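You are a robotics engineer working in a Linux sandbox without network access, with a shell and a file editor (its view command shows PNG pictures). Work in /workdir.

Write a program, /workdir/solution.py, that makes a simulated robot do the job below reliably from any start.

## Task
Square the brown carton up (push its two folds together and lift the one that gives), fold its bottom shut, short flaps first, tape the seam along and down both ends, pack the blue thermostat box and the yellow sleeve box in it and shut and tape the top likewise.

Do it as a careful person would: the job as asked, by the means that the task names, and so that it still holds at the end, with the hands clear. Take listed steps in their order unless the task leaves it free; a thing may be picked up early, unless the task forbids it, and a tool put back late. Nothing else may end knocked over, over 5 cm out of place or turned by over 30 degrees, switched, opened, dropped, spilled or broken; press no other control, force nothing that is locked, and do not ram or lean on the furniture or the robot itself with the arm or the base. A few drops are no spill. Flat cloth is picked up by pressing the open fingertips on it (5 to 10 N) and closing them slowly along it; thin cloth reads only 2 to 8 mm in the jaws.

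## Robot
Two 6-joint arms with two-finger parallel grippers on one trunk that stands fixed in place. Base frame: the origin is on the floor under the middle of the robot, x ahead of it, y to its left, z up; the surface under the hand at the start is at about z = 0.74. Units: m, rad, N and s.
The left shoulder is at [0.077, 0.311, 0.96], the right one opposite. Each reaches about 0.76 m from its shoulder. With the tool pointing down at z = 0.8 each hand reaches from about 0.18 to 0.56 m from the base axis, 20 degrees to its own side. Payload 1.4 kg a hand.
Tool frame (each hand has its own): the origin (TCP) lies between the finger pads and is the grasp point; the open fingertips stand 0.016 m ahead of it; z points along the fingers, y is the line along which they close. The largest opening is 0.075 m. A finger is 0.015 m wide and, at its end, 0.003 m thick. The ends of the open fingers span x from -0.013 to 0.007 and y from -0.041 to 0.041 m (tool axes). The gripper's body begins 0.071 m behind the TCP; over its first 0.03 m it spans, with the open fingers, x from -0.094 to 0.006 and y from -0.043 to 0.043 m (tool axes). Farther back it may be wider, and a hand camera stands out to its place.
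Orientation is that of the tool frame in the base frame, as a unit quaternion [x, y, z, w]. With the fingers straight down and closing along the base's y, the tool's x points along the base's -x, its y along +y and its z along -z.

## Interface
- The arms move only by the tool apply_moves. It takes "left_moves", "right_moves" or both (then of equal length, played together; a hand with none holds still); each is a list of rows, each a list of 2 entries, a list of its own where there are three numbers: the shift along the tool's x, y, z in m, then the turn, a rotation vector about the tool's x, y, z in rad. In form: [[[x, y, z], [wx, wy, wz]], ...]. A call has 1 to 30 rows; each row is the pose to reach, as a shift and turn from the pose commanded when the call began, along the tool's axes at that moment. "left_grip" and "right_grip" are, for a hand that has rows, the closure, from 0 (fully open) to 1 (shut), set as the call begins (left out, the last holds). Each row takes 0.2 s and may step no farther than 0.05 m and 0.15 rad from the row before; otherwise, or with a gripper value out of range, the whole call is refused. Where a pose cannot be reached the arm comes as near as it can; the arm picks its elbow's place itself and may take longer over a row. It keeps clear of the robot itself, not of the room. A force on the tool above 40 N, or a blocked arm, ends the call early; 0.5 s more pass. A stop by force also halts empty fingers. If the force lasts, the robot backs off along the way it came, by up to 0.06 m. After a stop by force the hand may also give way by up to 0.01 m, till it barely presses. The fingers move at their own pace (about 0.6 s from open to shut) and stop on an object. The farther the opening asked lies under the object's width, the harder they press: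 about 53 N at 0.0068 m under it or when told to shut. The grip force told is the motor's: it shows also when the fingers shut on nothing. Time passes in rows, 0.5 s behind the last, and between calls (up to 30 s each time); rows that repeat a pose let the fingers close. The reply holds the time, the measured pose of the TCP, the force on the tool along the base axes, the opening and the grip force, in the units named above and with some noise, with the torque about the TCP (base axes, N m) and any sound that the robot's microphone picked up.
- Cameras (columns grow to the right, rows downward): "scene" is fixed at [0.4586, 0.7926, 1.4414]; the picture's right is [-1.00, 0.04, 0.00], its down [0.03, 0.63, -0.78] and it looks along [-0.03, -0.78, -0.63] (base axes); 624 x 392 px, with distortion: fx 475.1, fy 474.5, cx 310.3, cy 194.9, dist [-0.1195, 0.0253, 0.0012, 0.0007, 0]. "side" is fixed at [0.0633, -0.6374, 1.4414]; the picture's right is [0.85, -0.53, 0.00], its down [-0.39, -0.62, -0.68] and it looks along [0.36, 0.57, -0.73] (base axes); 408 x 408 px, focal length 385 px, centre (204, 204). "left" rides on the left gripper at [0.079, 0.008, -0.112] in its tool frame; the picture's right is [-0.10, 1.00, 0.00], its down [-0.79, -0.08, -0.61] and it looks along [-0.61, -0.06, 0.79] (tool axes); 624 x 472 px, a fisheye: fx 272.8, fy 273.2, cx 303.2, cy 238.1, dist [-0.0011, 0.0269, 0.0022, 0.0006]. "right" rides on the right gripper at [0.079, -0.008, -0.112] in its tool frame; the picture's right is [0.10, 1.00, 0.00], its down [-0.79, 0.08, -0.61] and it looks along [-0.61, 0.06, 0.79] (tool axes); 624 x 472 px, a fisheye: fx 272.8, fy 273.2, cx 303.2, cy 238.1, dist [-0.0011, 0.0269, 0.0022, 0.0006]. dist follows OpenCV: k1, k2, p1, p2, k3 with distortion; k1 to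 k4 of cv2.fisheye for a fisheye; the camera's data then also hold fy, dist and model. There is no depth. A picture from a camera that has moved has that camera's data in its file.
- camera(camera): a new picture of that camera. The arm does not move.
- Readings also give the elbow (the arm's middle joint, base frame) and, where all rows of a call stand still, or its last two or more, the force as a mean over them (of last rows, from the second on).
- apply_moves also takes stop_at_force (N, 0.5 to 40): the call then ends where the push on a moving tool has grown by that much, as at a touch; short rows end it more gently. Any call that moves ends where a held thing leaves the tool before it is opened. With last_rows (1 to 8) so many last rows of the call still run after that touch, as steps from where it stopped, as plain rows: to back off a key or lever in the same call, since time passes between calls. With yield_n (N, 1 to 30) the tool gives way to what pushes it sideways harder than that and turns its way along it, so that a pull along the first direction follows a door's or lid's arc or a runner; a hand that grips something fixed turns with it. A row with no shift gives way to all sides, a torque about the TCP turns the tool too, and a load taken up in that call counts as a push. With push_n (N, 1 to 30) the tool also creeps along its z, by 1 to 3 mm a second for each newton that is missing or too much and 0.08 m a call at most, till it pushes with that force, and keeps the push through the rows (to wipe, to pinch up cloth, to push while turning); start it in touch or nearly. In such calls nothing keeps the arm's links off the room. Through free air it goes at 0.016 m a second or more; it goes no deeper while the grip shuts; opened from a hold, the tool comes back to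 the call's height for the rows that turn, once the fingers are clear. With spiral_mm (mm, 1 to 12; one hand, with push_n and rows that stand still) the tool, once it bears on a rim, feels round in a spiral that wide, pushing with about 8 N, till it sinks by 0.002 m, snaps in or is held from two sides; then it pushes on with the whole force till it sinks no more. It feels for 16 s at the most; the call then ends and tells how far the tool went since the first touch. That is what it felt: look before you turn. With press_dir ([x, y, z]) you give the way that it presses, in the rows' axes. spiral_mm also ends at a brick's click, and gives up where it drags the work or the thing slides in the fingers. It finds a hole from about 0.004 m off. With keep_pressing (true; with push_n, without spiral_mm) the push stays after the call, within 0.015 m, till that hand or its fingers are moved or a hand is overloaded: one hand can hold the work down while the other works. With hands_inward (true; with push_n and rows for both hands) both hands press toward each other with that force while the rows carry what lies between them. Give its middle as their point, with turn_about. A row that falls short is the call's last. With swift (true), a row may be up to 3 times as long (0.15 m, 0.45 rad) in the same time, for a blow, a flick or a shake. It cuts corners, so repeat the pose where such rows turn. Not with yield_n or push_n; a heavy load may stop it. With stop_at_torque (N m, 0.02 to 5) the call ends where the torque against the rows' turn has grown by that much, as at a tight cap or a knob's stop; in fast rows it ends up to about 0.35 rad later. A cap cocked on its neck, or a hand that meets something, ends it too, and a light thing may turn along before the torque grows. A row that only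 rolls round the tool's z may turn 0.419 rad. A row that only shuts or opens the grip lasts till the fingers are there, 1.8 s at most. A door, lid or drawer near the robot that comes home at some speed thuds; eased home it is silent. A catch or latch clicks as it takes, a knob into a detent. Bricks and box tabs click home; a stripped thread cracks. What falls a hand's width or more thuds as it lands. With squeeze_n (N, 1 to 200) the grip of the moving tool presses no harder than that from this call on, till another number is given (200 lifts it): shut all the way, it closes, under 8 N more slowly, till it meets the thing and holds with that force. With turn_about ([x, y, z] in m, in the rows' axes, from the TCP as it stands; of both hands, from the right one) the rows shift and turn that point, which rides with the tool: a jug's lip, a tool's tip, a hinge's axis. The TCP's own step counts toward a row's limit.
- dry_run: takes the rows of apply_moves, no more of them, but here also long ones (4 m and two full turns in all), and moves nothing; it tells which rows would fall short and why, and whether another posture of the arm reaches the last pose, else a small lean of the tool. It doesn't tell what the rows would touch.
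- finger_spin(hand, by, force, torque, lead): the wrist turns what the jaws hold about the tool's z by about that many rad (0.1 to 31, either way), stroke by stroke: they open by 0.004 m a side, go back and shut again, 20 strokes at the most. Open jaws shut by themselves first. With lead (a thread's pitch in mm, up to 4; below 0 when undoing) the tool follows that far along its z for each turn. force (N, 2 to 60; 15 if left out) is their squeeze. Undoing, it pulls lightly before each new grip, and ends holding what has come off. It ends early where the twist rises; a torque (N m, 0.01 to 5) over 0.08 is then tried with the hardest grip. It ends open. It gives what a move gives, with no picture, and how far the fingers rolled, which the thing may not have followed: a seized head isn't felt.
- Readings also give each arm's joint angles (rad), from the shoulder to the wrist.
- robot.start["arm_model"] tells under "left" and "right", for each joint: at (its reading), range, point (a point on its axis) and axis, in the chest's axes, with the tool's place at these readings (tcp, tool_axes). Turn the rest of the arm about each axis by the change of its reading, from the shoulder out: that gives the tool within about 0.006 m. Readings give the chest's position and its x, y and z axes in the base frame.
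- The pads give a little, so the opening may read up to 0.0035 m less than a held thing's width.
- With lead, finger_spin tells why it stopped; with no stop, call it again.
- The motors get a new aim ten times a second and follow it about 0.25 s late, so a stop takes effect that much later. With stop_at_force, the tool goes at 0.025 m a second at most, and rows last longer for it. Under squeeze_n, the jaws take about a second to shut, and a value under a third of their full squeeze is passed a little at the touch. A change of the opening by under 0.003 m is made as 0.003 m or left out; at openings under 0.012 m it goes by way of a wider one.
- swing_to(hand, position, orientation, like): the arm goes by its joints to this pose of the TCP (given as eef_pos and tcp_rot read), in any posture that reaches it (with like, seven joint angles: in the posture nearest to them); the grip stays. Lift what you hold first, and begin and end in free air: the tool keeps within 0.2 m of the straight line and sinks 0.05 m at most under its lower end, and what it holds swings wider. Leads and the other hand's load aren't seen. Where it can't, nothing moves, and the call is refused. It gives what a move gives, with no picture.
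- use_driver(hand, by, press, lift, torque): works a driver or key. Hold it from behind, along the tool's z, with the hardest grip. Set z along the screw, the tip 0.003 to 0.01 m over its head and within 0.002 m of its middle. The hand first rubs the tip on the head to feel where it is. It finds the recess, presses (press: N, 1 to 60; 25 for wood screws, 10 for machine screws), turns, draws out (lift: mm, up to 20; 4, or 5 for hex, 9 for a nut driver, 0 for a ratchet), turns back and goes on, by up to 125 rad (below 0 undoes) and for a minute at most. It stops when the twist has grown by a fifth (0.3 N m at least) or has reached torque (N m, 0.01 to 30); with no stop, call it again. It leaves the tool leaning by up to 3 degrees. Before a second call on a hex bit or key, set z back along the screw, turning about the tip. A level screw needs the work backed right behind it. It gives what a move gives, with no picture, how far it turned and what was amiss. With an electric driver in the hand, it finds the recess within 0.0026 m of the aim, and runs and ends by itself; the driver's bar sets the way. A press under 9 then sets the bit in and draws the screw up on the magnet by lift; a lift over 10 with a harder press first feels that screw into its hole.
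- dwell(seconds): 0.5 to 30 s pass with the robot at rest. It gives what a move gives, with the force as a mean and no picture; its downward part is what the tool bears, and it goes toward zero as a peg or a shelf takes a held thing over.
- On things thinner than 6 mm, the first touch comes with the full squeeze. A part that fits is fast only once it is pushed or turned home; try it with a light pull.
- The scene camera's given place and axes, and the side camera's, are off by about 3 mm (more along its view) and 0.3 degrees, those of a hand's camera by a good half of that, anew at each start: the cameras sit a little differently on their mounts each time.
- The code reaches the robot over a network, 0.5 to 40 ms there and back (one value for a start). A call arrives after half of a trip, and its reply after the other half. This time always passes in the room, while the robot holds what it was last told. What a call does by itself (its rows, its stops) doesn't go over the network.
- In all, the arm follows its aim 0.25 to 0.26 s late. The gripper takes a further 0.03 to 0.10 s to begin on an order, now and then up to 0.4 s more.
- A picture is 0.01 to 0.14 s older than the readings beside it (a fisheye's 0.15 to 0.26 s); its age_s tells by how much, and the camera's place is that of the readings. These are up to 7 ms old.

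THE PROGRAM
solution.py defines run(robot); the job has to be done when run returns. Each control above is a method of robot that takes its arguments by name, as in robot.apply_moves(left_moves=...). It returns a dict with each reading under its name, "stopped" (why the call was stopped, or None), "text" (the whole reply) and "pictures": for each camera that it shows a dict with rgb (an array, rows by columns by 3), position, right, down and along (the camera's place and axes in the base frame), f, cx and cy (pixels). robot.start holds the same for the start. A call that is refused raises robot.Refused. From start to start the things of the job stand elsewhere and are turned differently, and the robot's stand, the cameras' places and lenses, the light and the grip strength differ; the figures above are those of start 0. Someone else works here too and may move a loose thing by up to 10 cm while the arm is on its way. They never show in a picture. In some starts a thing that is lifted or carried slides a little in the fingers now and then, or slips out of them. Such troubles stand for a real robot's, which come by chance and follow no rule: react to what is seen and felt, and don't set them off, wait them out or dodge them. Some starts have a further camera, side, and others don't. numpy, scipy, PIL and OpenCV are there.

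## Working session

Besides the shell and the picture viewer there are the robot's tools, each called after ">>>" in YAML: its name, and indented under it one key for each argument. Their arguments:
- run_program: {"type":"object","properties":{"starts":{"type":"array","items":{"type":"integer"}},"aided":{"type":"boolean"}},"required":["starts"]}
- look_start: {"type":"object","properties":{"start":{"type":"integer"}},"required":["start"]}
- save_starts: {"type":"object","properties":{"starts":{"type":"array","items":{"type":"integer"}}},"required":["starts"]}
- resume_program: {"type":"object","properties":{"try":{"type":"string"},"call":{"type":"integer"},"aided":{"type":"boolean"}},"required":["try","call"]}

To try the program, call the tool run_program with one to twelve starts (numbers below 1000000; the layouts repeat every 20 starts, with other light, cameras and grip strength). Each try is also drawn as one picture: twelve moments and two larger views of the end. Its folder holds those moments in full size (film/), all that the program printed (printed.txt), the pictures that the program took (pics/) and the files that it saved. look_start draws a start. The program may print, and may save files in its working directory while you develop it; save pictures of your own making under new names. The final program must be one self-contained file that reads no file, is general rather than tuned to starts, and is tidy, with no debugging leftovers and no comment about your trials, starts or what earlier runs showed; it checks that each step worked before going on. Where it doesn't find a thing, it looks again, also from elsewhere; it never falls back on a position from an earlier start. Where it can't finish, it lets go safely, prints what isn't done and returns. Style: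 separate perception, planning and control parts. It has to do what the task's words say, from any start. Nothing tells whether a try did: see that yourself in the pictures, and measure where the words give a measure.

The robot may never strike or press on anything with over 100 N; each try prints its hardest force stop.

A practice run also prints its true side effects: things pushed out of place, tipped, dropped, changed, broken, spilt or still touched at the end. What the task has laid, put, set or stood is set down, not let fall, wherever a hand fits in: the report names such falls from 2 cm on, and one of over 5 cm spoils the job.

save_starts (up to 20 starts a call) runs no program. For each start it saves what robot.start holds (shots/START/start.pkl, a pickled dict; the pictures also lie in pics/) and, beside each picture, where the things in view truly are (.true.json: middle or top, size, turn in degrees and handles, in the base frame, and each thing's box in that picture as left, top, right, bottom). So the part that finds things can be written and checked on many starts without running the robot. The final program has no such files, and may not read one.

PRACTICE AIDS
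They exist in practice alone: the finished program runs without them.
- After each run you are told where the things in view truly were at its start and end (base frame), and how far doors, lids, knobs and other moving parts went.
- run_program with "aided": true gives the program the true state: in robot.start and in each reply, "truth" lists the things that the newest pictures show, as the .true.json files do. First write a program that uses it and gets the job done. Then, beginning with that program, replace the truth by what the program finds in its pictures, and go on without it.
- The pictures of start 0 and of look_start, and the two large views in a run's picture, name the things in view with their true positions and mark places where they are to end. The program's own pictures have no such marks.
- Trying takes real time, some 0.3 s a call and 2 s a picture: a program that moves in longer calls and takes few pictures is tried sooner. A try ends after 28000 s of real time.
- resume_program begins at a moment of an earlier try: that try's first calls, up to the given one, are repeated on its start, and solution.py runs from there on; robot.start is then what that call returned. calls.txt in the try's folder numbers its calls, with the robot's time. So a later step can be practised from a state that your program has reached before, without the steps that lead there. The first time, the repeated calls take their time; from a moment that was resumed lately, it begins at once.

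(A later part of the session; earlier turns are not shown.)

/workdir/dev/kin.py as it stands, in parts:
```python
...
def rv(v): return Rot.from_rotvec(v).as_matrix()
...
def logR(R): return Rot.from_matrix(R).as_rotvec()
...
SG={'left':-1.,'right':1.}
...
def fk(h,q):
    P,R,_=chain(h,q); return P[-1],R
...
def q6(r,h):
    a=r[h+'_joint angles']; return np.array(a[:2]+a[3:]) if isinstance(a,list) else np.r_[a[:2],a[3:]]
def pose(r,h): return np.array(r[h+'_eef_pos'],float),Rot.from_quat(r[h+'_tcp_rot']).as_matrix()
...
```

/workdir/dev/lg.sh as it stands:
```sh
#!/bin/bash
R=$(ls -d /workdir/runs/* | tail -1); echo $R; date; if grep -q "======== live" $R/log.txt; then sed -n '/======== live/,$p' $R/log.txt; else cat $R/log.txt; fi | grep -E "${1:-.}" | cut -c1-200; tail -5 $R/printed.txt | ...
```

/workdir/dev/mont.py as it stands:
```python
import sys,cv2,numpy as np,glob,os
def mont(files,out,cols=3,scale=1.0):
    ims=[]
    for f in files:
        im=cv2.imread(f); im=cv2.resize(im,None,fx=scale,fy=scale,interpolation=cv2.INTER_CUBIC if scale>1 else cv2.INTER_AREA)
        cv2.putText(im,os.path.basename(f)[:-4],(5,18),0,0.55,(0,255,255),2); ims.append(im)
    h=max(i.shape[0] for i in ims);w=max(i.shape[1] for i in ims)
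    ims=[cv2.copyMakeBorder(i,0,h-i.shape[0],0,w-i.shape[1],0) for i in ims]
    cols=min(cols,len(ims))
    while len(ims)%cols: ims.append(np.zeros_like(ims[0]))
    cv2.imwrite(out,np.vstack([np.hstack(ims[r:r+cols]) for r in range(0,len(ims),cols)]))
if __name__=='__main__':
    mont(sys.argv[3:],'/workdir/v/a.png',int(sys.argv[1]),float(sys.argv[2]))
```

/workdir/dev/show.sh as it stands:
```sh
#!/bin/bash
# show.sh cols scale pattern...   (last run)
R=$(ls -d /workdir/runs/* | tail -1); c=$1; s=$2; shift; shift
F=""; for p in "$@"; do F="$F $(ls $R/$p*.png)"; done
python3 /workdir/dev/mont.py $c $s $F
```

>>> resume_program:
  try: "041_start19"
  call: 227
  aided: true

```text
start 19: the program ran to its end; ended at 421 s after 18 calls; force stops 0; side effects: pk sleeves is still touched; picture: runs/042_start19/film.png
truly, at the start (base frame, m): brown carton middle [0.4, -0.152, 0.742], turned -87.0 degrees; blue thermostat box middle [0.406, 0.105, 0.76], turned -89.0 degrees; brown carton inside top [0.356, -0.154, 0.818], turned -87.0 degrees; yellow sleeve box middle [0.52, 0.207, 0.76], turned -124.0 degrees; brown carton left bottom flap middle [0.314, -0.127, 0.748], turned to 0.0 degrees (shut 90.0, open 0.0); brown carton front bottom flap middle [0.312, -0.157, 0.742], turned to 0.0 degrees (shut 90.0, open 0.0); brown carton left wall middle [0.399, -0.122, 0.748], turned to 2.0 degrees (shut 90.0, open 0.0); brown carton back bottom flap middle [0.32, -0.306, 0.751], turned to 0.0 degrees (shut 90.0, open 0.0); brown carton left top flap middle [0.484, -0.118, 0.748], turned to 0.0 degrees (shut 90.0, open 0.0); brown carton back wall middle [0.408, -0.302, 0.751], turned to 178.0 degrees (shut 90.0, open 0.0); brown carton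 front top flap middle [0.489, -0.147, 0.742], turned to 0.0 degrees (shut 90.0, open 0.0); brown carton right bottom flap middle [0.325, -0.336, 0.744], turned to -0.0 degrees (shut 90.0, open 0.0); brown carton right wall middle [0.41, -0.332, 0.744], turned to 2.0 degrees (shut 90.0, open 0.0); brown carton back top flap middle [0.497, -0.297, 0.751], turned to 0.0 degrees (shut 90.0, open 0.0)
truly, at the end (base frame, m): brown carton middle [0.468, -0.102, 0.895], turned -73.0 degrees; blue thermostat box middle [0.28, 0.238, 0.76], turned 1.0 degrees; yellow sleeve box middle [0.519, 0.207, 0.856], turned -124.0 degrees; brown carton front top flap middle [0.384, -0.129, 0.889], turned to 9.4 degrees (shut 90.0, open 0.0); brown carton right top flap middle [0.42, -0.232, 0.819], turned to 0.6 degrees (shut 90.0, open 0.0); brown carton right wall middle [0.501, -0.207, 0.818], turned to 87.4 degrees (shut 90.0, open 0.0); brown carton left wall middle [0.437, -0.003, 0.818], turned to 87.4 degrees (shut 90.0, open 0.0); brown carton back top flap middle [0.385, -0.135, 0.742], turned to 0.8 degrees (shut 90.0, open 0.0); brown carton left bottom flap middle [0.486, -0.027, 0.82], turned to 100.3 degrees (shut 90.0, open 0.0); brown carton left top flap middle [0.356, -0.028, 0.818], turned to -0.9 degrees (shut 90.0, open 0.0); brown carton front bottom flap middle [0.516, -0.087, 0.857], turned to 90.5 degrees (shut 90.0, open 0.0); brown carton back wall middle [0.47, -0.108, 0.742], turned to 92.6 degrees (shut 90.0, open 0.0); brown carton back bottom flap middle [0.518, -0.093, 0.78], turned to 90.6 degrees (shut 90.0, open 0.0); red tape gun middle [0.34, -0.553, 0.769], turned 33.0 degrees; leaflet middle [0.773, -0.123, 0.873], turned -98.0 degrees
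truly, parts that move: brown carton left bottom flap turns from 90 (shut) to 0 (open) degrees: 0 at the start, 0 to 101.7 on the way, 100.3 at the end; brown carton front bottom flap turns from 90 (shut) to 0 (open) degrees: 0 at the start, 0 to 90.6 on the way, 90.5 at the end; brown carton left wall turns from 90 (shut) to 0 (open) degrees: 2 at the start, 2 to 87.4 on the way, 87.4 at the end; brown carton back bottom flap turns from 90 (shut) to 0 (open) degrees: 0 at the start, 0 to 90.6 on the way, 90.6 at the end; brown carton left top flap turns from 90 (shut) to 0 (open) degrees: 0 at the start, -1 to 0 on the way, -0.9 at the end; brown carton back wall turns from 90 (shut) to 0 (open) degrees: 178 at the start, 92.6 to 178 on the way, 92.6 at the end; brown carton front top flap turns from 90 (shut) to 0 (open) degrees: 0 at the start, -1.3 to 23.4 on the way, 9.4 at the end; brown carton right bottom flap turns from 90 (shut) to 0 (open) degrees: -0 at the start, -0 to 102.1 on the way, 101 at the end
exit: margin
```

```bash
cd /workdir/dev; ./lg.sh | tail -40
```

```text
/workdir/runs/042_start19
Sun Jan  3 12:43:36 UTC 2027
======== live from call 227
 l [228] t=386.9 p [0.3287 0.2808 0.9322] err [-1.3  0.8  2.2] [0.9 0.2 0.3] F [2.8, -1.2, 1.0] w 0.0749
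 r [229] t=391.9 p [ 0.2994 -0.1078  0.9088] err [2.3 2.5 3. ] [ 0.3 -2.1 -0.7] F [-0.6, -0.3, 6.9] w 0.0742
 r [231] t=393.6 p [ 0.3338 -0.1112  0.9224] err [ 1.7 -0.9 -1.4] [-1.2 -1.1 -0.7] F [0.1, -0.3, -1.2] w 0.0746
 r [232] t=395.8 p [ 0.3326 -0.1095  0.9201] err [ 0.5  0.8 -3.7] [-0.9 -0.2 -0.2] F [0.6, 0.1, -2.8] w 0.0
# [233] shut carton [0.469, -0.1, 0.895] -77.0 180 | bbf=91 btf=1 bw=93 fbf=90 ftf=9 lbf=101 ltf=-1 lw=87 rbf=101 rtf=1 rw=87
 r [234] t=401.1 p [ 0.4225 -0.0188  0.9127] err [-10.6  -3.9  11.9] [-1.1  1.  -0.3] F [-7.4, 1.8, 24.8] w 0.0
# [235] U carton [0.479, -0.103, 0.895] -77.0 180 | bbf=91 btf=1 bw=93 fbf=90 ftf=9 lbf=101 ltf=-1 lw=87 rbf=101 rtf=1 rw=87
 r [236] t=402.9 p [ 0.4419 -0.0177  0.9163] err [ 8.8 -2.8 15.5] [-0.9 -3.7  0.1] F [-2.3, -1.2, 26.4] w 0.0742
 r [237] t=406.6 p [ 0.3309 -0.2498  0.944 ] err [ 0.9  0.2 -6. ] [-0.7  0.1  0.3] F [4.9, 0.7, 1.9] w 0.0746
# [238] free carton [0.468, -0.102, 0.895] -73.0 180 | bbf=91 btf=1 bw=93 fbf=90 ftf=9 lbf=100 ltf=-1 lw=87 rbf=101 rtf=1 rw=87
carton [ 0.469 -0.105  0.841] 17.41797079220284
best 0.18433256479428506
 l [239] t=411.0 p [0.5205 0.2057 0.882 ] err [ 0.5 -1.3  2. ] [0.5 0.3 0.7] F [-7.7, 2.4, -0.8] w 0.0749
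 l [241] t=413.2 p [0.5192 0.2067 0.783 ] err [-0.8 -0.3  3. ] [0.6 0.4 0.6] F [-0.9, -0.2, 1.9] w 0.0749
 l [242] t=416.5 p [0.519  0.2072 0.7816] err [-1.   0.2  1.6] [0.6 0.4 0.5] F [0.0, 0.2, 0.6] w 0.0534
 l [243] t=418.2 p [0.5178 0.2079 0.8284] err [-2.2  0.9 -1.6] [0.5 0.7 0.3] F [-0.2, 0.1, -3.4] w 0.0534
 l [245] t=421.3 p [0.5188 0.2079 0.8786] err [-1.2  0.9 -1.4] [0.6 0.7 0.5] F [-0.6, 0.1, -3.4] w 0.0534
LOW MARGIN left -1.0 [0.4207 0.0488 0.966 ] None
exit: margin
```

View /workdir/runs/042_start19/film.png

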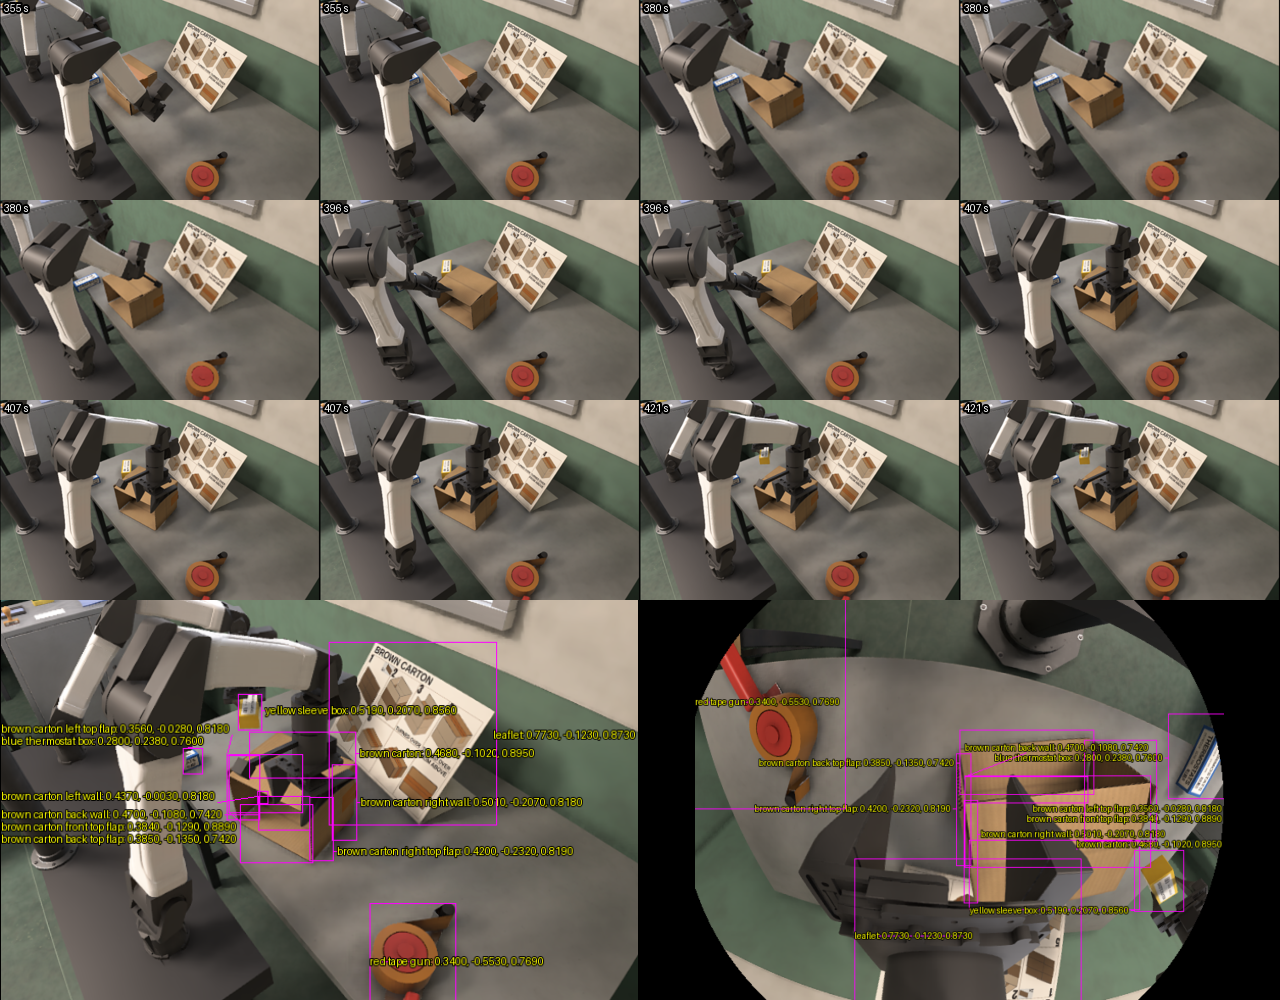

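```bash
cd /workdir/dev; cat > /tmp/o.py <<'E'
exec(open('kin.py').read()); exec(open('col.py').read())
import pickle,glob
for f in sorted(glob.glob('../runs/042_start19/p10[2-5]*.pkl')):
    d=pickle.load(open(f,'rb')); print(f[-18:],[(t['name'][13:],t['centre'],t.get('now')) for t in d['truth'] if t['name'] in('brown carton','brown carton front top flap')])
n,a,r=pickle.load(open('../runs/042_start19/rec/0229.pkl','rb')); p0,R0=pose(pickle.load(open('../runs/042_start19/rec/0226.pkl','rb'))[2],'right')
for d,w in a['right_moves']:
    p=p0+R0@d; R=R0@rv(w); print(p,'cam',p+R@[.1,0,-.13],'heel',p+R@[-.092,0,-.052],'z',R[:,2])
E
python3 /tmp/o.py; ./show.sh 2 1 p103 p104
```

```text
19/p102_right_.pkl [('', [0.431, -0.06, 0.895], None), ('front top flap', [0.343, -0.063, 0.896], -1.2)]
19/p103_right_.pkl [('', [0.426, -0.101, 0.899], None), ('front top flap', [0.344, -0.121, 0.876], 23.4)]
19/p104_scene_.pkl [('', [0.469, -0.1, 0.895], None), ('front top flap', [0.383, -0.12, 0.889], 9.4)]
t19/p105_side_.pkl [('', [0.479, -0.103, 0.895], None), ('front top flap', [0.393, -0.122, 0.889], 9.4)]
[ 0.2931 -0.0043  1.021 ] cam [ 0.383  -0.1409  1.0081] heel [ 0.2003 -0.0496  1.0436] z [ 0.0589  0.9963 -0.0625]
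[ 0.3012 -0.002   1.0113] cam [ 0.3799 -0.1452  0.9974] heel [ 0.2073 -0.0396  1.042 ] z [ 0.1248  0.9867 -0.1042]
[ 0.3079 -0.001   1.0012] cam [ 0.3751 -0.15    0.9879] heel [ 0.2139 -0.0304  1.0394] z [ 0.1881  0.9704 -0.1515]
[ 0.3134 -0.0014  0.991 ] cam [ 0.3685 -0.1555  0.98  ] heel [ 0.2201 -0.0221  1.0359] z [ 0.2486  0.9471 -0.2032]
[ 0.3177 -0.0032  0.9809] cam [ 0.3605 -0.1613  0.9738] heel [ 0.2257 -0.0149  1.0317] z [ 0.3059  0.9165 -0.2577]
[ 0.3207 -0.0063  0.9713] cam [ 0.3512 -0.1674  0.9694] heel [ 0.2308 -0.0089  1.0268] z [ 0.3601  0.8787 -0.3133]
[ 0.3226 -0.0108  0.9624] cam [ 0.3408 -0.1737  0.9668] heel [ 0.2353 -0.004   1.0215] z [ 0.411   0.8338 -0.3685]
[ 0.3235 -0.0166  0.9545] cam [ 0.3295 -0.18    0.9661] heel [ 0.2392 -0.0003  1.0161] z [ 0.459   0.782  -0.4216]
[ 0.3235 -0.0235  0.9478] cam [ 0.3175 -0.1862  0.9673] heel [0.2425 0.002  1.0107] z [ 0.5043  0.7238 -0.4711]
[ 0.3227 -0.0314  0.9426] cam [ 0.3049 -0.1921  0.9703] heel [0.2452 0.0032 1.0055] z [ 0.5471  0.6597 -0.5152]
[ 0.3212 -0.0403  0.939 ] cam [ 0.2919 -0.1976  0.9749] heel [0.2473 0.0031 1.0009] z [ 0.5878  0.5908 -0.5527]
[ 0.3191 -0.0499  0.9372] cam [ 0.2786 -0.2026  0.981 ] heel [0.2489 0.0018 0.9969] z [ 0.6268  0.5178 -0.5822]
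[ 0.3166 -0.0599  0.9374] cam [ 0.2651 -0.207   0.9884] heel [ 0.25   -0.0004  0.9939] z [ 0.6644  0.4421 -0.6026]
[ 0.3137 -0.0703  0.9396] cam [ 0.2515 -0.2108  0.997 ] heel [ 0.2506 -0.0036  0.992 ] z [ 0.7008  0.365  -0.613 ]
[ 0.3105 -0.0807  0.9438] cam [ 0.238  -0.2139  1.0064] heel [ 0.2508 -0.0076  0.9914] z [ 0.7362  0.2877 -0.6126]
[ 0.307  -0.091   0.9502] cam [ 0.2245 -0.2163  1.0166] heel [ 0.2506 -0.0121  0.9922] z [ 0.7707  0.2119 -0.601 ]
[ 0.3033 -0.1009  0.9586] cam [ 0.2112 -0.218   1.0272] heel [ 0.25   -0.0171  0.9945] z [ 0.8042  0.139  -0.5779]
[ 0.2994 -0.1103  0.9689] cam [ 0.1981 -0.2191  1.0381] heel [ 0.249  -0.0222  0.9985] z [ 0.8365  0.0705 -0.5434]
[ 0.2988 -0.1108  0.9339] cam [ 0.1976 -0.2197  1.0032] heel [ 0.2484 -0.0227  0.9635] z [ 0.8365  0.0705 -0.5434]
[ 0.2983 -0.1113  0.8989] cam [ 0.197  -0.2202  0.9682] heel [ 0.2479 -0.0232  0.9285] z [ 0.8365  0.0705 -0.5434]
[ 0.2983 -0.1113  0.8989] cam [ 0.197  -0.2202  0.9682] heel [ 0.2479 -0.0232  0.9285] z [ 0.8365  0.0705 -0.5434]
[ 0.2983 -0.1113  0.8989] cam [ 0.197  -0.2202  0.9682] heel [ 0.2479 -0.0232  0.9285] z [ 0.8365  0.0705 -0.5434]
```

View /workdir/v/a.png

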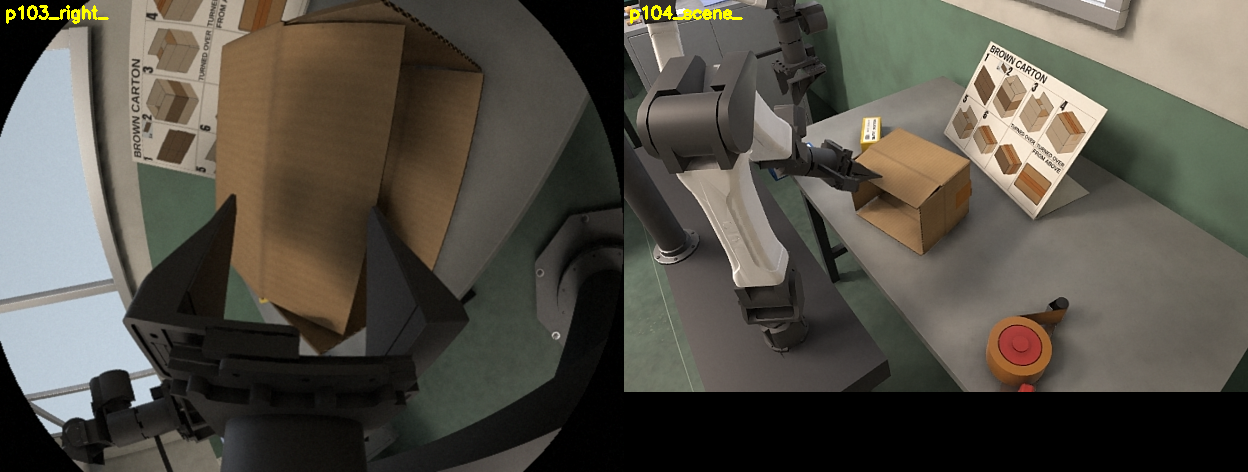

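```bash
cd /workdir/dev
python3 - <<'E'
import json,glob
for s in range(20):
    T={}
    for f in glob.glob(f'/workdir/shots/{s}/pics/*.true.json'):
        for t in json.load(open(f))['things']: T[t['name']]=t
    g=lambda n:(T[n]['centre'][:2],T[n]['yaw']) if n in T else None
    print(s,'C',g('brown carton'),'B',g('blue thermostat box'),'Y',g('yellow sleeve box'),'G',g('red tape gun'),'L',T.get('leaflet',{}).get('centre'),T.get('leaflet',{}).get('yaw'),T.get('leaflet',{}).get('size'))
E
grep -h leaflet -A0 ../runs/042_start19/log.txt | head -2; python3 - <<'E'
import pickle,glob
for f in sorted(glob.glob('/workdir/runs/042_start19/p10*.pkl')):
    for t in pickle.load(open(f,'rb'))['truth']:
        if t['name']=='leaflet': print(f[-16:],t)
E
```

```text
0 C ([0.388, -0.127], -91.0) B ([0.464, 0.097], -64.0) Y ([0.576, 0.274], 14.0) G None L None None None
1 C ([0.388, -0.181], -112.0) B ([0.28, 0.009], 9.0) Y ([0.542, 0.053], -23.0) G None L [0.713, -0.307, 0.873] -95.0 [0.42, 0.193, 0.265]
2 C ([0.476, -0.274], -94.0) B ([0.399, -0.067], 34.0) Y ([0.58, 0.017], 80.0) G None L None None None
3 C ([0.402, -0.27], -87.0) B ([0.558, -0.058], -14.0) Y ([0.393, -0.032], 112.0) G None L None None None
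4 C ([0.314, -0.172], -84.0) B ([0.305, 0.028], -161.0) Y ([0.371, 0.174], 172.0) G None L [0.586, -0.114, 0.873] -89.0 [0.42, 0.193, 0.265]
5 C ([0.305, -0.254], -86.0) B ([0.45, -0.064], 109.0) Y ([0.444, 0.124], 3.0) G ([0.374, -0.629], 21.0) L None None None
6 C ([0.445, -0.155], -90.0) B ([0.519, 0.013], -16.0) Y ([0.487, 0.176], 1.0) G ([0.484, -0.591], 10.0) L None None None
7 C ([0.381, -0.248], -60.0) B ([0.63, -0.067], -34.0) Y ([0.441, -0.027], 6.0) G ([0.529, -0.684], 30.0) L None None None
8 C ([0.483, -0.261], -85.0) B ([0.458, -0.029], -123.0) Y ([0.642, -0.093], -179.0) G ([0.532, -0.645], -11.0) L None None None
9 C None B ([0.429, 0.009], -180.0) Y ([0.477, 0.167], 83.0) G None L None None None
10 C ([0.343, -0.192], -74.0) B ([0.449, 0.044], -178.0) Y ([0.391, 0.171], 54.0) G ([0.386, -0.523], 19.0) L [0.71, -0.196, 0.873] -93.0 [0.42, 0.193, 0.265]
11 C ([0.465, -0.143], -101.0) B ([0.558, 0.046], -148.0) Y ([0.498, 0.218], 41.0) G None L [0.769, -0.25, 0.873] -90.0 [0.42, 0.193, 0.265]
12 C ([0.345, -0.226], -102.0) B ([0.278, 0.025], 143.0) Y ([0.502, 0.158], -85.0) G ([0.454, -0.584], -5.0) L [0.602, -0.258, 0.873] -105.0 [0.42, 0.193, 0.265]
13 C ([0.288, -0.223], -65.0) B ([0.458, -0.011], -38.0) Y ([0.304, 0.138], -156.0) G ([0.463, -0.631], 15.0) L [0.685, -0.221, 0.873] -91.0 [0.42, 0.193, 0.265]
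14 C ([0.445, -0.255], -90.0) B ([0.468, -0.081], -20.0) Y ([0.517, 0.081], -88.0) G None L None None None
15 C ([0.47, -0.241], -89.0) B ([0.514, -0.06], 163.0) Y ([0.422, 0.086], -17.0) G None L [0.72, -0.27, 0.873] -94.0 [0.42, 0.193, 0.265]
16 C ([0.423, -0.257], -121.0) B ([0.394, -0.022], 124.0) Y ([0.606, 0.042], -168.0) G None L None None None
17 C ([0.445, -0.255], -90.0) B ([0.609, -0.119], -86.0) Y ([0.482, 0.125], -111.0) G None L None None None
18 C ([0.295, -0.155], -90.0) B ([0.447, 0.05], -2.0) Y ([0.309, 0.179], -102.0) G None L [0.669, -0.25, 0.873] -90.0 [0.42, 0.193, 0.265]
19 C ([0.4, -0.152], -87.0) B ([0.406, 0.105], -89.0) Y ([0.52, 0.207], -124.0) G None L None None None
/p100_scene_.pkl {'name': 'leaflet', 'centre': [0.773, -0.123, 0.873], 'size': [0.42, 0.193, 0.265], 'yaw': -98.0, 'tilt': 0, 'foot_top_z': [0.74, 1.005]}
9/p101_side_.pkl {'name': 'leaflet', 'centre': [0.773, -0.123, 0.873], 'size': [0.42, 0.193, 0.265], 'yaw': -98.0, 'tilt': 0, 'foot_top_z': [0.74, 1.005]}
/p104_scene_.pkl {'name': 'leaflet', 'centre': [0.773, -0.123, 0.873], 'size': [0.42, 0.193, 0.265], 'yaw': -98.0, 'tilt': 0, 'foot_top_z': [0.74, 1.005]}
9/p105_side_.pkl {'name': 'leaflet', 'centre': [0.773, -0.123, 0.873], 'size': [0.42, 0.193, 0.265], 'yaw': -98.0, 'tilt': 0, 'foot_top_z': [0.74, 1.005]}
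9/p107_left_.pkl {'name': 'leaflet', 'centre': [0.773, -0.123, 0.873], 'size': [0.42, 0.193, 0.265], 'yaw': -98.0, 'tilt': 0, 'foot_top_z': [0.74, 1.005]}
9/p10_right_.pkl {'name': 'leaflet', 'centre': [0.773, -0.123, 0.873], 'size': [0.42, 0.193, 0.265], 'yaw': -98.0, 'tilt': 0, 'foot_top_z': [0.74, 1.005]}
```

```bash
cd /workdir/dev; python3 - <<'E'
exec(open('kin.py').read())
import pickle
for s in range(0,20,2):
    r=pickle.load(open(f'/workdir/shots/{s}/start.pkl','rb')); o=[]
    for h in SG:
        p,R=pose(r,h); p2,R2=fk(h,q6(r,h)); o+=[np.round((p-p2)*1e3,1),np.round(logR(R@R2.T)/D,2)]
        c=r['pictures'][h]; 
    print(s,r['chest position'],*o,np.round((c['position']-p)@R,4),np.round(np.array(c['along'])@R,3),c['f'],c['cx'],c['cy'],c['rgb'].shape,r['pictures']['scene']['rgb'].shape,'side' in r['pictures'])
print(r['text'][:1500])
E
```

```text
0 [0.0, -0.0002, 0.9601] [-0.1  0.1 -0.1] [-0.11 -0.05  0.06] [0.1 0.1 0.2] [ 0.02 -0.04  0.06] [ 0.0781 -0.007  -0.1121] [-0.609  0.06   0.791] 272.8 303.2 238.1 (472, 624, 3) (392, 624, 3) True
2 [0.0001, 0.0, 0.9602] [-0.  -0.3 -0.2] [ 0.06 -0.    0.  ] [-0.   0.   0.1] [ 0.06 -0.1  -0.  ] [ 0.0777 -0.0068 -0.1121] [-0.607  0.061  0.792] 272.8 303.2 238.1 (472, 624, 3) (392, 624, 3) True
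4 [0.0001, 0.0001, 0.9599] [0.3 0.3 0.5] [ 0.05 -0.14 -0.06] [ 0.4 -0.1 -0.3] [ 0.06 -0.08 -0.  ] [ 0.0781 -0.0069 -0.1123] [-0.608  0.059  0.792] 272.8 303.2 238.1 (472, 624, 3) (392, 624, 3) True
6 [-0.0002, 0.0002, 0.9597] [-0.2 -0.1 -0.2] [-0.    0.06 -0.06] [-0.   0.  -0.1] [0.06 0.02 0.06] [ 0.078  -0.0069 -0.112 ] [-0.609  0.059  0.791] 272.8 303.2 238.1 (472, 624, 3) (392, 624, 3) True
8 [0.0, -0.0, 0.9601] [-0.2  0.1  0.1] [0.01 0.01 0.06] [-0.3  0.2 -0.1] [-0.01  0.14 -0.06] [ 0.078  -0.0069 -0.1121] [-0.609  0.06   0.791] 272.8 303.2 238.1 (472, 624, 3) (392, 624, 3) True
10 [-0.0001, 0.0002, 0.9599] [ 0.1 -0.1  0.2] [-0.06 -0.01 -0.06] [0.1 0.1 0.3] [0.05 0.05 0.  ] [ 0.0783 -0.0068 -0.1119] [-0.61   0.059  0.79 ] 272.8 303.2 238.1 (472, 624, 3) (392, 624, 3) True
12 [0.0001, -0.0, 0.9601] [-0.2  0.1 -0. ] [-0.06  0.12  0.06] [-0.1  0.1 -0. ] [ 0.05  0.06 -0.11] [ 0.078  -0.007  -0.1118] [-0.61   0.059  0.79 ] 272.8 303.2 238.1 (472, 624, 3) (392, 624, 3) True
14 [0.0001, -0.0001, 0.9599] [-0.   0.2  0.1] [-0.07 -0.07  0.  ] [ 0.1  0.3 -0. ] [-0.04  0.02  0.  ] [ 0.0782 -0.007  -0.1119] [-0.609  0.06   0.791] 272.8 303.2 238.1 (472, 624, 3) (392, 624, 3) True
16 [0.0, -0.0001, 0.96] [ 0.  0. -0.] [-0.1  -0.07  0.  ] [ 0.1 -0.   0. ] [-0.02 -0.06  0.11] [ 0.0784 -0.0069 -0.1122] [-0.607  0.059  0.792] 272.8 303.2 238.1 (472, 624, 3) (392, 624, 3) True
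18 [-0.0001, 0.0001, 0.96] [0.1 0.3 0.1] [-0.02 -0.1   0.05] [-0.3  0.   0.2] [-0.04 -0.    0.06] [ 0.0783 -0.0068 -0.1121] [-0.609  0.058  0.791] 272.8 303.2 238.1 (472, 624, 3) (392, 624, 3) True
clock: 0.0
left_eef_pos: [0.3588, 0.4842, 0.951]
left_tcp_rot: [-0.003, 1.0, 0.005, 0.003]
left_wrist_force: [-0.7, 0.2, 0.0]
left_moment: [-0.02, -0.02, -0.01]
left_gripper_width: 0.075
left_grasp_force: 0.1
left_joint angles: [-0.49, 0.45, 0.0, 1.386, 1.297, 1.578, -0.485]
left_elbow: [0.1789, 0.3631, 1.1981]
right_eef_pos: [0.3519, -0.265, 0.9531]
right_tcp_rot: [-0.003, 1.0, 0.003, -0.001]
right_wrist_force: [-0.5, -0.8, 0.2]
right_moment: [0.01, 0.0, -0.01]
right_gripper_width: 0.075
right_grasp_force: 0.2
right_joint angles: [0.101, 0.257, 0.0, 1.642, 1.244, 1.564, 0.096]
right_elbow: [0.146, -0.2909, 1.2151]
chest position: [-0.0001, 0.0001, 0.96]
chest axes: [[1.0, 0.0, 0.0], [0.0, 1.0, 0.0], [0.0, 0.0, 1.0]]
```

```bash
mkdir -p /workdir/src; cd /workdir/src; cat > a_geom.py <<'E'
"""Erects a carton, packs two boxes in it and tapes it shut, with two arms.

The parts are geometry, perception, planning, control and the steps of the job.
Places are in the base frame, in metres and newtons. Angles that are written out are degrees.
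"""
import cv2
import numpy as np
from scipy.spatial.transform import Rotation

# ---------------------------------------------------------------------------------------------
# Geometry
# ---------------------------------------------------------------------------------------------

DEG = np.pi / 180
TABLE = 0.74
X, Y, Z = np.eye(3)
DOWN = np.diag([-1.0, 1.0, -1.0])
HANDS = ("left", "right")
SIDE = {"left": 1.0, "right": -1.0}
OTHER = {"left": "right", "right": "left"}


class Trouble(Exception):
    """A step did not work."""


def unit(v):
    v = np.asarray(v, float)
    return v / (np.linalg.norm(v, axis=-1, keepdims=True) + 1e-12)


def about(axis, angle):
    """Rotations about a coordinate axis (0, 1 or 2), for an angle or an array of them in rad."""
    i, j = (axis + 1) % 3, (axis + 2) % 3
    R = np.zeros(np.shape(angle) + (3, 3))
    R[..., axis, axis] = 1
    R[..., i, i] = R[..., j, j] = np.cos(angle)
    R[..., j, i] = np.sin(angle)
    R[..., i, j] = -R[..., j, i]
    return R


def rx(degrees):
    return about(0, degrees * DEG)


def ry(degrees):
    return about(1, degrees * DEG)


def rz(degrees):
    return about(2, degrees * DEG)


def sin(degrees):
    return np.sin(degrees * DEG)


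def cos(degrees):
    return np.cos(degrees * DEG)


def wrap(degrees, period=360):
    return (degrees + period / 2) % period - period / 2


def from_rotvec(w):
    return Rotation.from_rotvec(w).as_matrix()


def to_rotvec(R):
    return Rotation.from_matrix(R).as_rotvec()


def frame(z, x):
    """The rotation with this z axis whose x axis is nearest to the one given."""
    z = unit(z)
    x = unit(np.asarray(x, float) - z * (z @ x))
    return np.column_stack([x, np.cross(z, x), z])


def heading(azimuth, dip=0.0):
    return np.array([cos(azimuth) * cos(dip), sin(azimuth) * cos(dip), -sin(dip)])


class Pose:
    """A place and an orientation; pose @ other composes poses or carries points."""

    def __init__(self, p=(0, 0, 0), R=np.eye(3)):
        self.p, self.R = np.array(p, float), np.array(R, float)

    def __matmul__(self, other):
        if isinstance(other, Pose):
            return Pose(self.p + self.R @ other.p, self.R @ other.R)
        return self.p + np.asarray(other, float) @ self.R.T

    def inv(self):
        return Pose(-self.R.T @ self.p, self.R.T)

    def shifted(self, d):
        return Pose(self.p + d, self.R)

    def raised(self, dz):
        return self.shifted(Z * dz)

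    def backed(self, distance):
        return self.shifted(-self.R[:, 2] * distance)

    def toward(self, other, share):
        turn = to_rotvec(self.R.T @ other.R)
        return Pose(self.p + share * (other.p - self.p), self.R @ from_rotvec(share * turn))

    def apart(self, other):
        """Distance and angle in degrees between two poses."""
        turn = np.linalg.norm(to_rotvec(self.R.T @ other.R))
        return np.linalg.norm(self.p - other.p), turn / DEG

    @property
    def yaw(self):
        return np.arctan2(self.R[1, 0], self.R[0, 0]) / DEG


def on_table(x, y, yaw, z=0.0):
    return Pose([x, y, TABLE + z], rz(yaw))


# The arm: six joints, counted without the fixed third reading.

JOINT_LOW = np.array([-2.583, -1.535, 0.49, -1.535, 0.035, -2.059])
JOINT_HIGH = np.array([3.019, 2.059, 3.054, 1.535, 3.106, 2.059])
UPPER_ARM = np.array([0, 0, 0.264])
FOREARM = np.array([0.245, 0, 0.06])
WRIST = np.array([0, 0, -0.074])
HAND = np.array([0.044, 0, 0.1663])
FINGERTIP = np.array([0, 0, 0.016])


def arm_base(hand):
    return np.array([0.06, 0.3 * SIDE[hand], 0.96])


def links(hand, q):
    """Origins and rotations of upper arm, forearm, wrist and tool, for arrays of joint angles."""
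    q, s = np.asarray(q, float), -SIDE[hand]
    waist = about(2, s * q[..., 0])
    upper = waist @ about(1, q[..., 1])
    fore = upper @ about(1, q[..., 2] - np.pi / 2)
    wrist = fore @ about(1, q[..., 3] - np.pi / 2)
    tool = wrist @ about(0, -s * (q[..., 4] - np.pi / 2)) @ about(2, -s * q[..., 5]) @ DOWN
    shoulder = arm_base(hand) + 0.02 * waist[..., 0]
    elbow = shoulder + upper @ UPPER_ARM
    bend = elbow + fore @ FOREARM
    tcp = bend + wrist @ WRIST + tool @ HAND
    return (shoulder, upper), (elbow, fore), (bend, wrist), (tcp, tool)


def forward(hand, q):
    return Pose(*links(hand, q)[3])


def inverse(hand, pose):
    """Elbow-up joint angles for a tool pose; beyond reach the arm is stretched toward it."""
    s = -SIDE[hand]
    centre = pose.p - pose.R @ HAND - arm_base(hand)
    waist = np.arctan2(centre[1], centre[0])
    M = about(2, -waist) @ pose.R @ DOWN
    pitch = np.arctan2(M[0, 2], M[2, 2])
    sway, roll = -np.arcsin(np.clip(M[1, 2], -1, 1)), np.arctan2(M[1, 0], M[1, 1])
    out = np.hypot(centre[0], centre[1]) - 0.02 - WRIST[2] * np.sin(pitch)
    up = centre[2] - WRIST[2] * np.cos(pitch)
    a, b = UPPER_ARM[2], np.linalg.norm(FOREARM)
    bend = np.arccos(np.clip((out * out + up * up - a * a - b * b) / (2 * a * b), -1, 1))
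    shoulder = np.arctan2(out, up) - np.arctan2(b * np.sin(bend), a + b * np.cos(bend))
    elbow = bend + np.arctan2(FOREARM[2], FOREARM[0])
    wrist = pitch - shoulder - elbow + np.pi
    return np.array([s * waist, shoulder, elbow, wrist, np.pi / 2 - s * sway, -s * roll])


def joint_margin(q):
    return np.minimum(q - JOINT_LOW, JOINT_HIGH - q).min(axis=-1)


def reach_margin(hand, pose):
    return joint_margin(inverse(hand, pose))


def joint_axes(hand, q):
    """A point on each joint's axis and its direction."""
    (shoulder, upper), (elbow, _), (bend, wrist), (_, tool) = links(hand, q)
    s, centre = -SIDE[hand], bend + wrist @ WRIST
    points = np.array([arm_base(hand), shoulder, elbow, bend, centre, centre])
    return points, np.array([s * Z, *[upper[:, 1]] * 3, -s * wrist[:, 0], s * tool[:, 2]])


def joint_torques(hand, q, loads):
    """Torques with which the hand exerts these (force, point) loads."""
    points, axes = joint_axes(hand, q)
    torques = np.zeros(6)
    for force, at in loads:
        torques += (np.cross(at - points, force) * axes).sum(axis=1)
    return torques


# The arm's bulk, as spheres (x, y, z, radius) in the frames of its links.

def _row(a, b, count, radius):
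    return [(*p, radius) for p in np.linspace(a, b, count)]


LINK_SPHERES = (
    np.array(_row((0, 0, 0.05), UPPER_ARM, 5, 0.042)),
    np.array(_row((0, 0.018, 0), (0.06, 0.018, 0.06), 2, 0.04)
             + _row((0, -0.018, 0), (0.06, -0.018, 0.06), 2, 0.04)
             + _row((0.1, 0, 0.06), FOREARM, 5, 0.034)),
    np.array(_row((0, 0, 0), WRIST, 3, 0.037) + [(0.05, 0, -0.074, 0.03)]))
BODY_SPHERES = np.array(
    [(x, y, -0.088, 0.021) for x in (-0.074, -0.044, -0.014) for y in (-0.024, 0.024)]
    + _row((-0.044, 0, -0.12), (-0.044, 0, -0.175), 3, 0.033)
    + _row((0.005, 0, -0.143), (0.055, 0, -0.132), 3, 0.009) + [(0.086, 0, -0.128, 0.021)])
FINGER_SPHERES = np.array([
    (0, 0.002, 0.009, 0.007), (-0.008, 0.006, -0.008, 0.011), (-0.008, 0.011, -0.03, 0.014),
    (-0.032, 0.011, -0.032, 0.013), (-0.011, 0.015, -0.055, 0.017),
    (-0.044, 0.015, -0.053, 0.017), (-0.078, 0.015, -0.056, 0.017)])


def hand_spheres(opening):
    finger = FINGER_SPHERES + [0, opening / 2, 0, 0]
    return np.vstack([finger, finger * [1, -1, 1, 1], BODY_SPHERES])


def arm_spheres(hand, q, tool_spheres):
    """Centres (..., n, 3) and radii (n) of the arm with the given spheres on its tool."""
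    groups = LINK_SPHERES + (tool_spheres,)
    centres = [origin[..., None, :] + group[:, :3] @ np.swapaxes(R, -1, -2)
               for (origin, R), group in zip(links(hand, q), groups)]
    return np.concatenate(centres, axis=-2), np.concatenate([group[:, 3] for group in groups])


class Block:
    """A box with its pose at the middle."""

    def __init__(self, pose, size):
        self.pose, self.half = pose, np.array(size, float) / 2

    def distance(self, points):
        beyond = np.abs((points - self.pose.p) @ self.pose.R) - self.half
        return np.linalg.norm(np.maximum(beyond, 0), axis=-1) + np.minimum(beyond.max(axis=-1), 0)

    def corners(self):
        signs = [(x, y, z) for x in (-1, 1) for y in (-1, 1) for z in (-1, 1)]
        return self.pose @ (self.half * signs)


SHELF = Block(Pose([-0.02, 0, 0.895]), [0.32, 0.84, 0.05])
MAST = Block(Pose([-0.06, 0, 1.3]), [0.08, 0.08, 0.8])
E
python3 - <<'E'
exec(open('/workdir/src/a_geom.py').read())
old={}; exec(open('/workdir/dev/kin.py').read(),old)
rng=np.random.default_rng(0)
for h in HANDS:
    for _ in range(3):
        q=np.array([0.2,.4,1.5,1.0,1.5,0])+rng.normal(0,.3,6); P=forward(h,q); p,R=old['fk'](h,q)
        F=rng.normal(0,1,3); at=P.p+.05
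        print(np.abs(P.p-p).max(),np.abs(P.R-R).max(),np.abs(inverse(h,P)-q).max(), np.abs(joint_torques(h,q,[(F,at)])-old['jac'](h,q).T@np.r_[F,np.cross(at-P.p,F)]).max())
E
```

```text
3.3306690738754696e-16 3.3306690738754696e-16 6.661338147750939e-16 3.3306690738754696e-16
0.0 2.220446049250313e-16 1.3322676295501878e-15 2.7755575615628914e-17
2.220446049250313e-16 1.1102230246251565e-16 5.551115123125783e-16 1.6653345369377348e-16
0.0 1.1102230246251565e-16 4.440892098500626e-16 2.7755575615628914e-17
1.1102230246251565e-16 2.220446049250313e-16 6.661338147750939e-16 1.6653345369377348e-16
2.7755575615628914e-17 2.220446049250313e-16 1.249000902703301e-16 4.163336342344337e-17
```

```bash
cd /workdir/src; cat > t_plan.py <<'E'


WANTED_GAP = 0.025


class Surroundings:
    """What one arm has to keep clear of: the table, blocks and the other arm."""

    def __init__(self, hand, tool_spheres, blocks, other_arm):
        self.hand, self.tool_spheres = hand, tool_spheres
        self.blocks, self.other_arm = blocks, other_arm

    def gap(self, q):
        """The least distance to anything, for arrays of joint angles."""
        centres, radii = arm_spheres(self.hand, q, self.tool_spheres)
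        gap = centres[..., 2] - TABLE
        for block in self.blocks + [MAST]:
            gap = np.minimum(gap, block.distance(centres))
        beyond_shoulder = np.arange(len(radii)) >= len(LINK_SPHERES[0])
        gap = np.where(beyond_shoulder, np.minimum(gap, SHELF.distance(centres)), gap)
        others, sizes = self.other_arm
        squares = (centres ** 2).sum(-1)[..., None] + (others ** 2).sum(-1) - 2 * centres @ others.T
        gap = np.minimum(gap, (np.sqrt(np.maximum(squares, 0)) - sizes).min(axis=-1))
        return (gap - radii).min(axis=-1)


def sample_routes(knots, count):
    """Evenly spread joint angles (routes, count, 6) along routes (routes, knots, 6)."""
    legs = np.abs(np.diff(knots, axis=1)).max(axis=-1) + 1e-6
    marks = np.cumsum(legs, axis=1) - legs
    along = np.linspace(0, 1, count)[None] * legs.sum(axis=1)[:, None]
    shares = np.clip((along[:, :, None] - marks[:, None]) / legs[:, None], 0, 1)
    return knots[:, :1] + shares @ np.diff(knots, axis=1)


def find_route(room, start, goal):
    """Joint-space knots from start to goal that keep clear, as short as a random search finds."""
    rng = np.random.default_rng(0)
    ends = [(q, room.gap(q) - 0.003) for q in (start, goal)]

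    def slack(knots, count):
        q = sample_routes(knots, count)
        needed = WANTED_GAP
        for end, gap in ends:
            needed = np.minimum(needed, gap + 0.03 * np.abs(q - end).max(axis=-1))
        return (room.gap(q) - needed).min(axis=1)

    best = np.array([start, goal])
    best_slack = slack(best[None], 60)[0]
    for vias, spread in ((1, 0.2), (1, 0.45), (2, 0.3), (2, 0.55), (3, 0.4), (3, 0.7), (3, 0.15)):
        if best_slack >= 0:
            return best
        middle = sample_routes(best[None], vias + 2)[0]
        knots = middle + spread * rng.normal(size=(240, vias + 2, 6)) * [0.7, 0.7, 0.7, 1, 1, 1]
        knots = np.clip(knots, JOINT_LOW + 0.05, JOINT_HIGH - 0.05)
        knots[:, 0], knots[:, -1] = start, goal
        knots = knots[np.argsort(np.linalg.norm(np.diff(knots, axis=1), axis=-1).sum(axis=1))]
        rough = slack(knots, 14)
        for k in np.argsort(-np.minimum(rough, 0), kind="stable")[:25]:
            fine = slack(knots[k:k + 1], 80)[0]
            if fine > best_slack:
                best, best_slack = knots[k], fine
            if best_slack >= 0:
                break
    if best_slack < -0.015:
        raise Trouble(f"no clear way for the {room.hand} arm")
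    return best
E
cat > t_cal.py <<'E'

import pickle
def read_q(r,h):
    a=list(r[h+'_joint angles']); return np.array(a[:2]+a[3:])
def read_pose(r,h): return Pose(r[h+'_eef_pos'],Rotation.from_quat(r[h+'_tcp_rot']).as_matrix())
CAM=Pose([.078,0,-.112],np.c_[[0,1,0],[-.79,0,-.61],[-.61,0,.79]])
def run(robot):
    r=robot.start; T={t['name']:t for t in r['truth']}
    for c in ('scene','left','right'): T.update({t['name']:t for t in robot.camera(camera=c)['truth']})
    c=T['brown carton']; C=np.array(c['centre'])+heading(c['yaw'])*.075
    blocks=[Block(Pose(t['centre'],rz(t['yaw'])),t['size']) for n,t in T.items() if n in('leaflet','red tape gun') or 'box' in n]
    cmd={h:read_pose(r,h) for h in HANDS}; q={h:read_q(r,h) for h in HANDS}; out=[]
    room=lambda h:Surroundings(h,hand_spheres(.075),blocks,arm_spheres(OTHER[h],q[OTHER[h]],hand_spheres(.075)))
    def go(h,goal):
        k=find_route(room(h),q[h],goal); n=int(np.abs(np.diff(k,axis=0)).max(-1).sum()/.06)+2
        ps=[forward(h,x) for x in sample_routes(k[None],n)[0][1:]]; P=[]; a=cmd[h]
        for b in ps:
            d,w=a.apart(b); m=int(max(d/.045,w/8))+1; P+=[a.toward(b,(i+1)/m) for i in range(m)]; a=b
        P+=[P[-1]]*4
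        for i in range(0,len(P),30):
            rows=[[(cmd[h].inv()@x).p.tolist(),to_rotvec((cmd[h].inv()@x).R).tolist()] for x in P[i:i+30]]
            r=robot.apply_moves(**{h+'_moves':rows}); cmd[h]=P[i:i+30][-1]
            if r['stopped'] or 'out of reach' in r['text']: print('stop',r['text'][:100]); cmd[h]=read_pose(r,h); break
        q[h]=inverse(h,cmd[h]); return r
    rng=np.random.default_rng(1)
    for h in HANDS:
        o=OTHER[h]; go(o,inverse(o,Pose([.2,.58*SIDE[o],.98],rz(50*SIDE[o])@DOWN)))
        Q=rng.uniform([-.6,-.6,.7,-1.2,.3,-1.9],[1.3,1.5,2.4,1.4,2.8,1.9],(60000,6)); p,R=links(h,Q)[3]
        cp=p+R@CAM.p; d=np.einsum('nij,ni->nj',R@CAM.R,C-cp); dist=np.linalg.norm(d,axis=1); th=np.arccos(d[:,2]/dist); uv=d[:,:2]/np.linalg.norm(d[:,:2],axis=1)[:,None]*th[:,None]
        ok=(dist<.42)&(dist>.2)&((cp[:,2]-.74)/dist>.62)&(np.abs(uv[:,0])<.45)&(uv[:,1]>-.5)&(uv[:,1]<-.15); Q=Q[ok]; Q=Q[room(h).gap(Q)>.045]; print(h,len(Q))
        S=[Q[0]]
        for _ in range(17): S.append(Q[np.argmax(np.min([np.linalg.norm(Q-s,axis=1) for s in S],axis=0))])
        while S:
            i=int(np.argmin([np.abs(s-q[h]).max() for s in S])); r=go(h,S.pop(i)); a=robot.camera(camera=h)
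            out.append(dict(hand=h,cmd=q[h],read={k:v for k,v in r.items() if k not in('pictures','truth')},pic=a['pictures'][h],truth=a['truth']))
    pickle.dump(dict(T=T,views=out),open('cal.pkl','wb'))
E
cat a_geom.py t_plan.py t_cal.py > ../solution.py; cd ../dev; cat > mock2.py <<'E'
import sys,pickle,numpy as np,os,json,glob,time
os.system('rm -rf /tmp/mock'); os.makedirs('/tmp/mock',exist_ok=True); os.chdir('/tmp/mock')
ns={}; exec(compile(open('/workdir/solution.py').read(),'solution.py','exec'),ns)
from scipy.spatial.transform import Rotation as Rot
class M:
    class Refused(Exception): pass
    def __init__(s,a):
        s.start=pickle.load(open(f'/workdir/shots/{a}/start.pkl','rb'))
        s.start['truth']=[t for f in glob.glob(f'/workdir/shots/{a}/pics/*.true.json') for t in json.load(open(f))['things']]
        s.cur=dict(s.start); s.cur['text']=''; s.n=0
    def apply_moves(s,**k):
        s.n+=1
        for h in('left','right'):
            if h+'_moves' in k:
                p,R=np.array(s.cur[h+'_eef_pos']),Rot.from_quat(s.cur[h+'_tcp_rot']).as_matrix(); d,w=k[h+'_moves'][-1]; p,R=p+R@d,R@Rot.from_rotvec(w).as_matrix()
                s.cur[h+'_eef_pos']=list(p); s.cur[h+'_tcp_rot']=Rot.from_matrix(R).as_quat().tolist(); q=ns['inverse'](h,ns['Pose'](p,R)); s.cur[h+'_joint angles']=[q[0],q[1],0,*q[2:]]
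        return dict(s.cur)
    def camera(s,camera): return dict(s.cur)
    def dwell(s,seconds): return dict(s.cur)
for a in sys.argv[1:]:
    t=time.time(); m=M(a); ns['run'](m); print('start',a,m.n,'calls',round(time.time()-t,1),'s')
E
python3 mock2.py 1 10 11 15
```

```text
left 106
right 289
start 1 44 calls 0.4 s
left 98
right 265
start 10 41 calls 0.4 s
left 92
right 312
start 11 40 calls 0.6 s
left 30
right 256
start 15 40 calls 0.3 s
```

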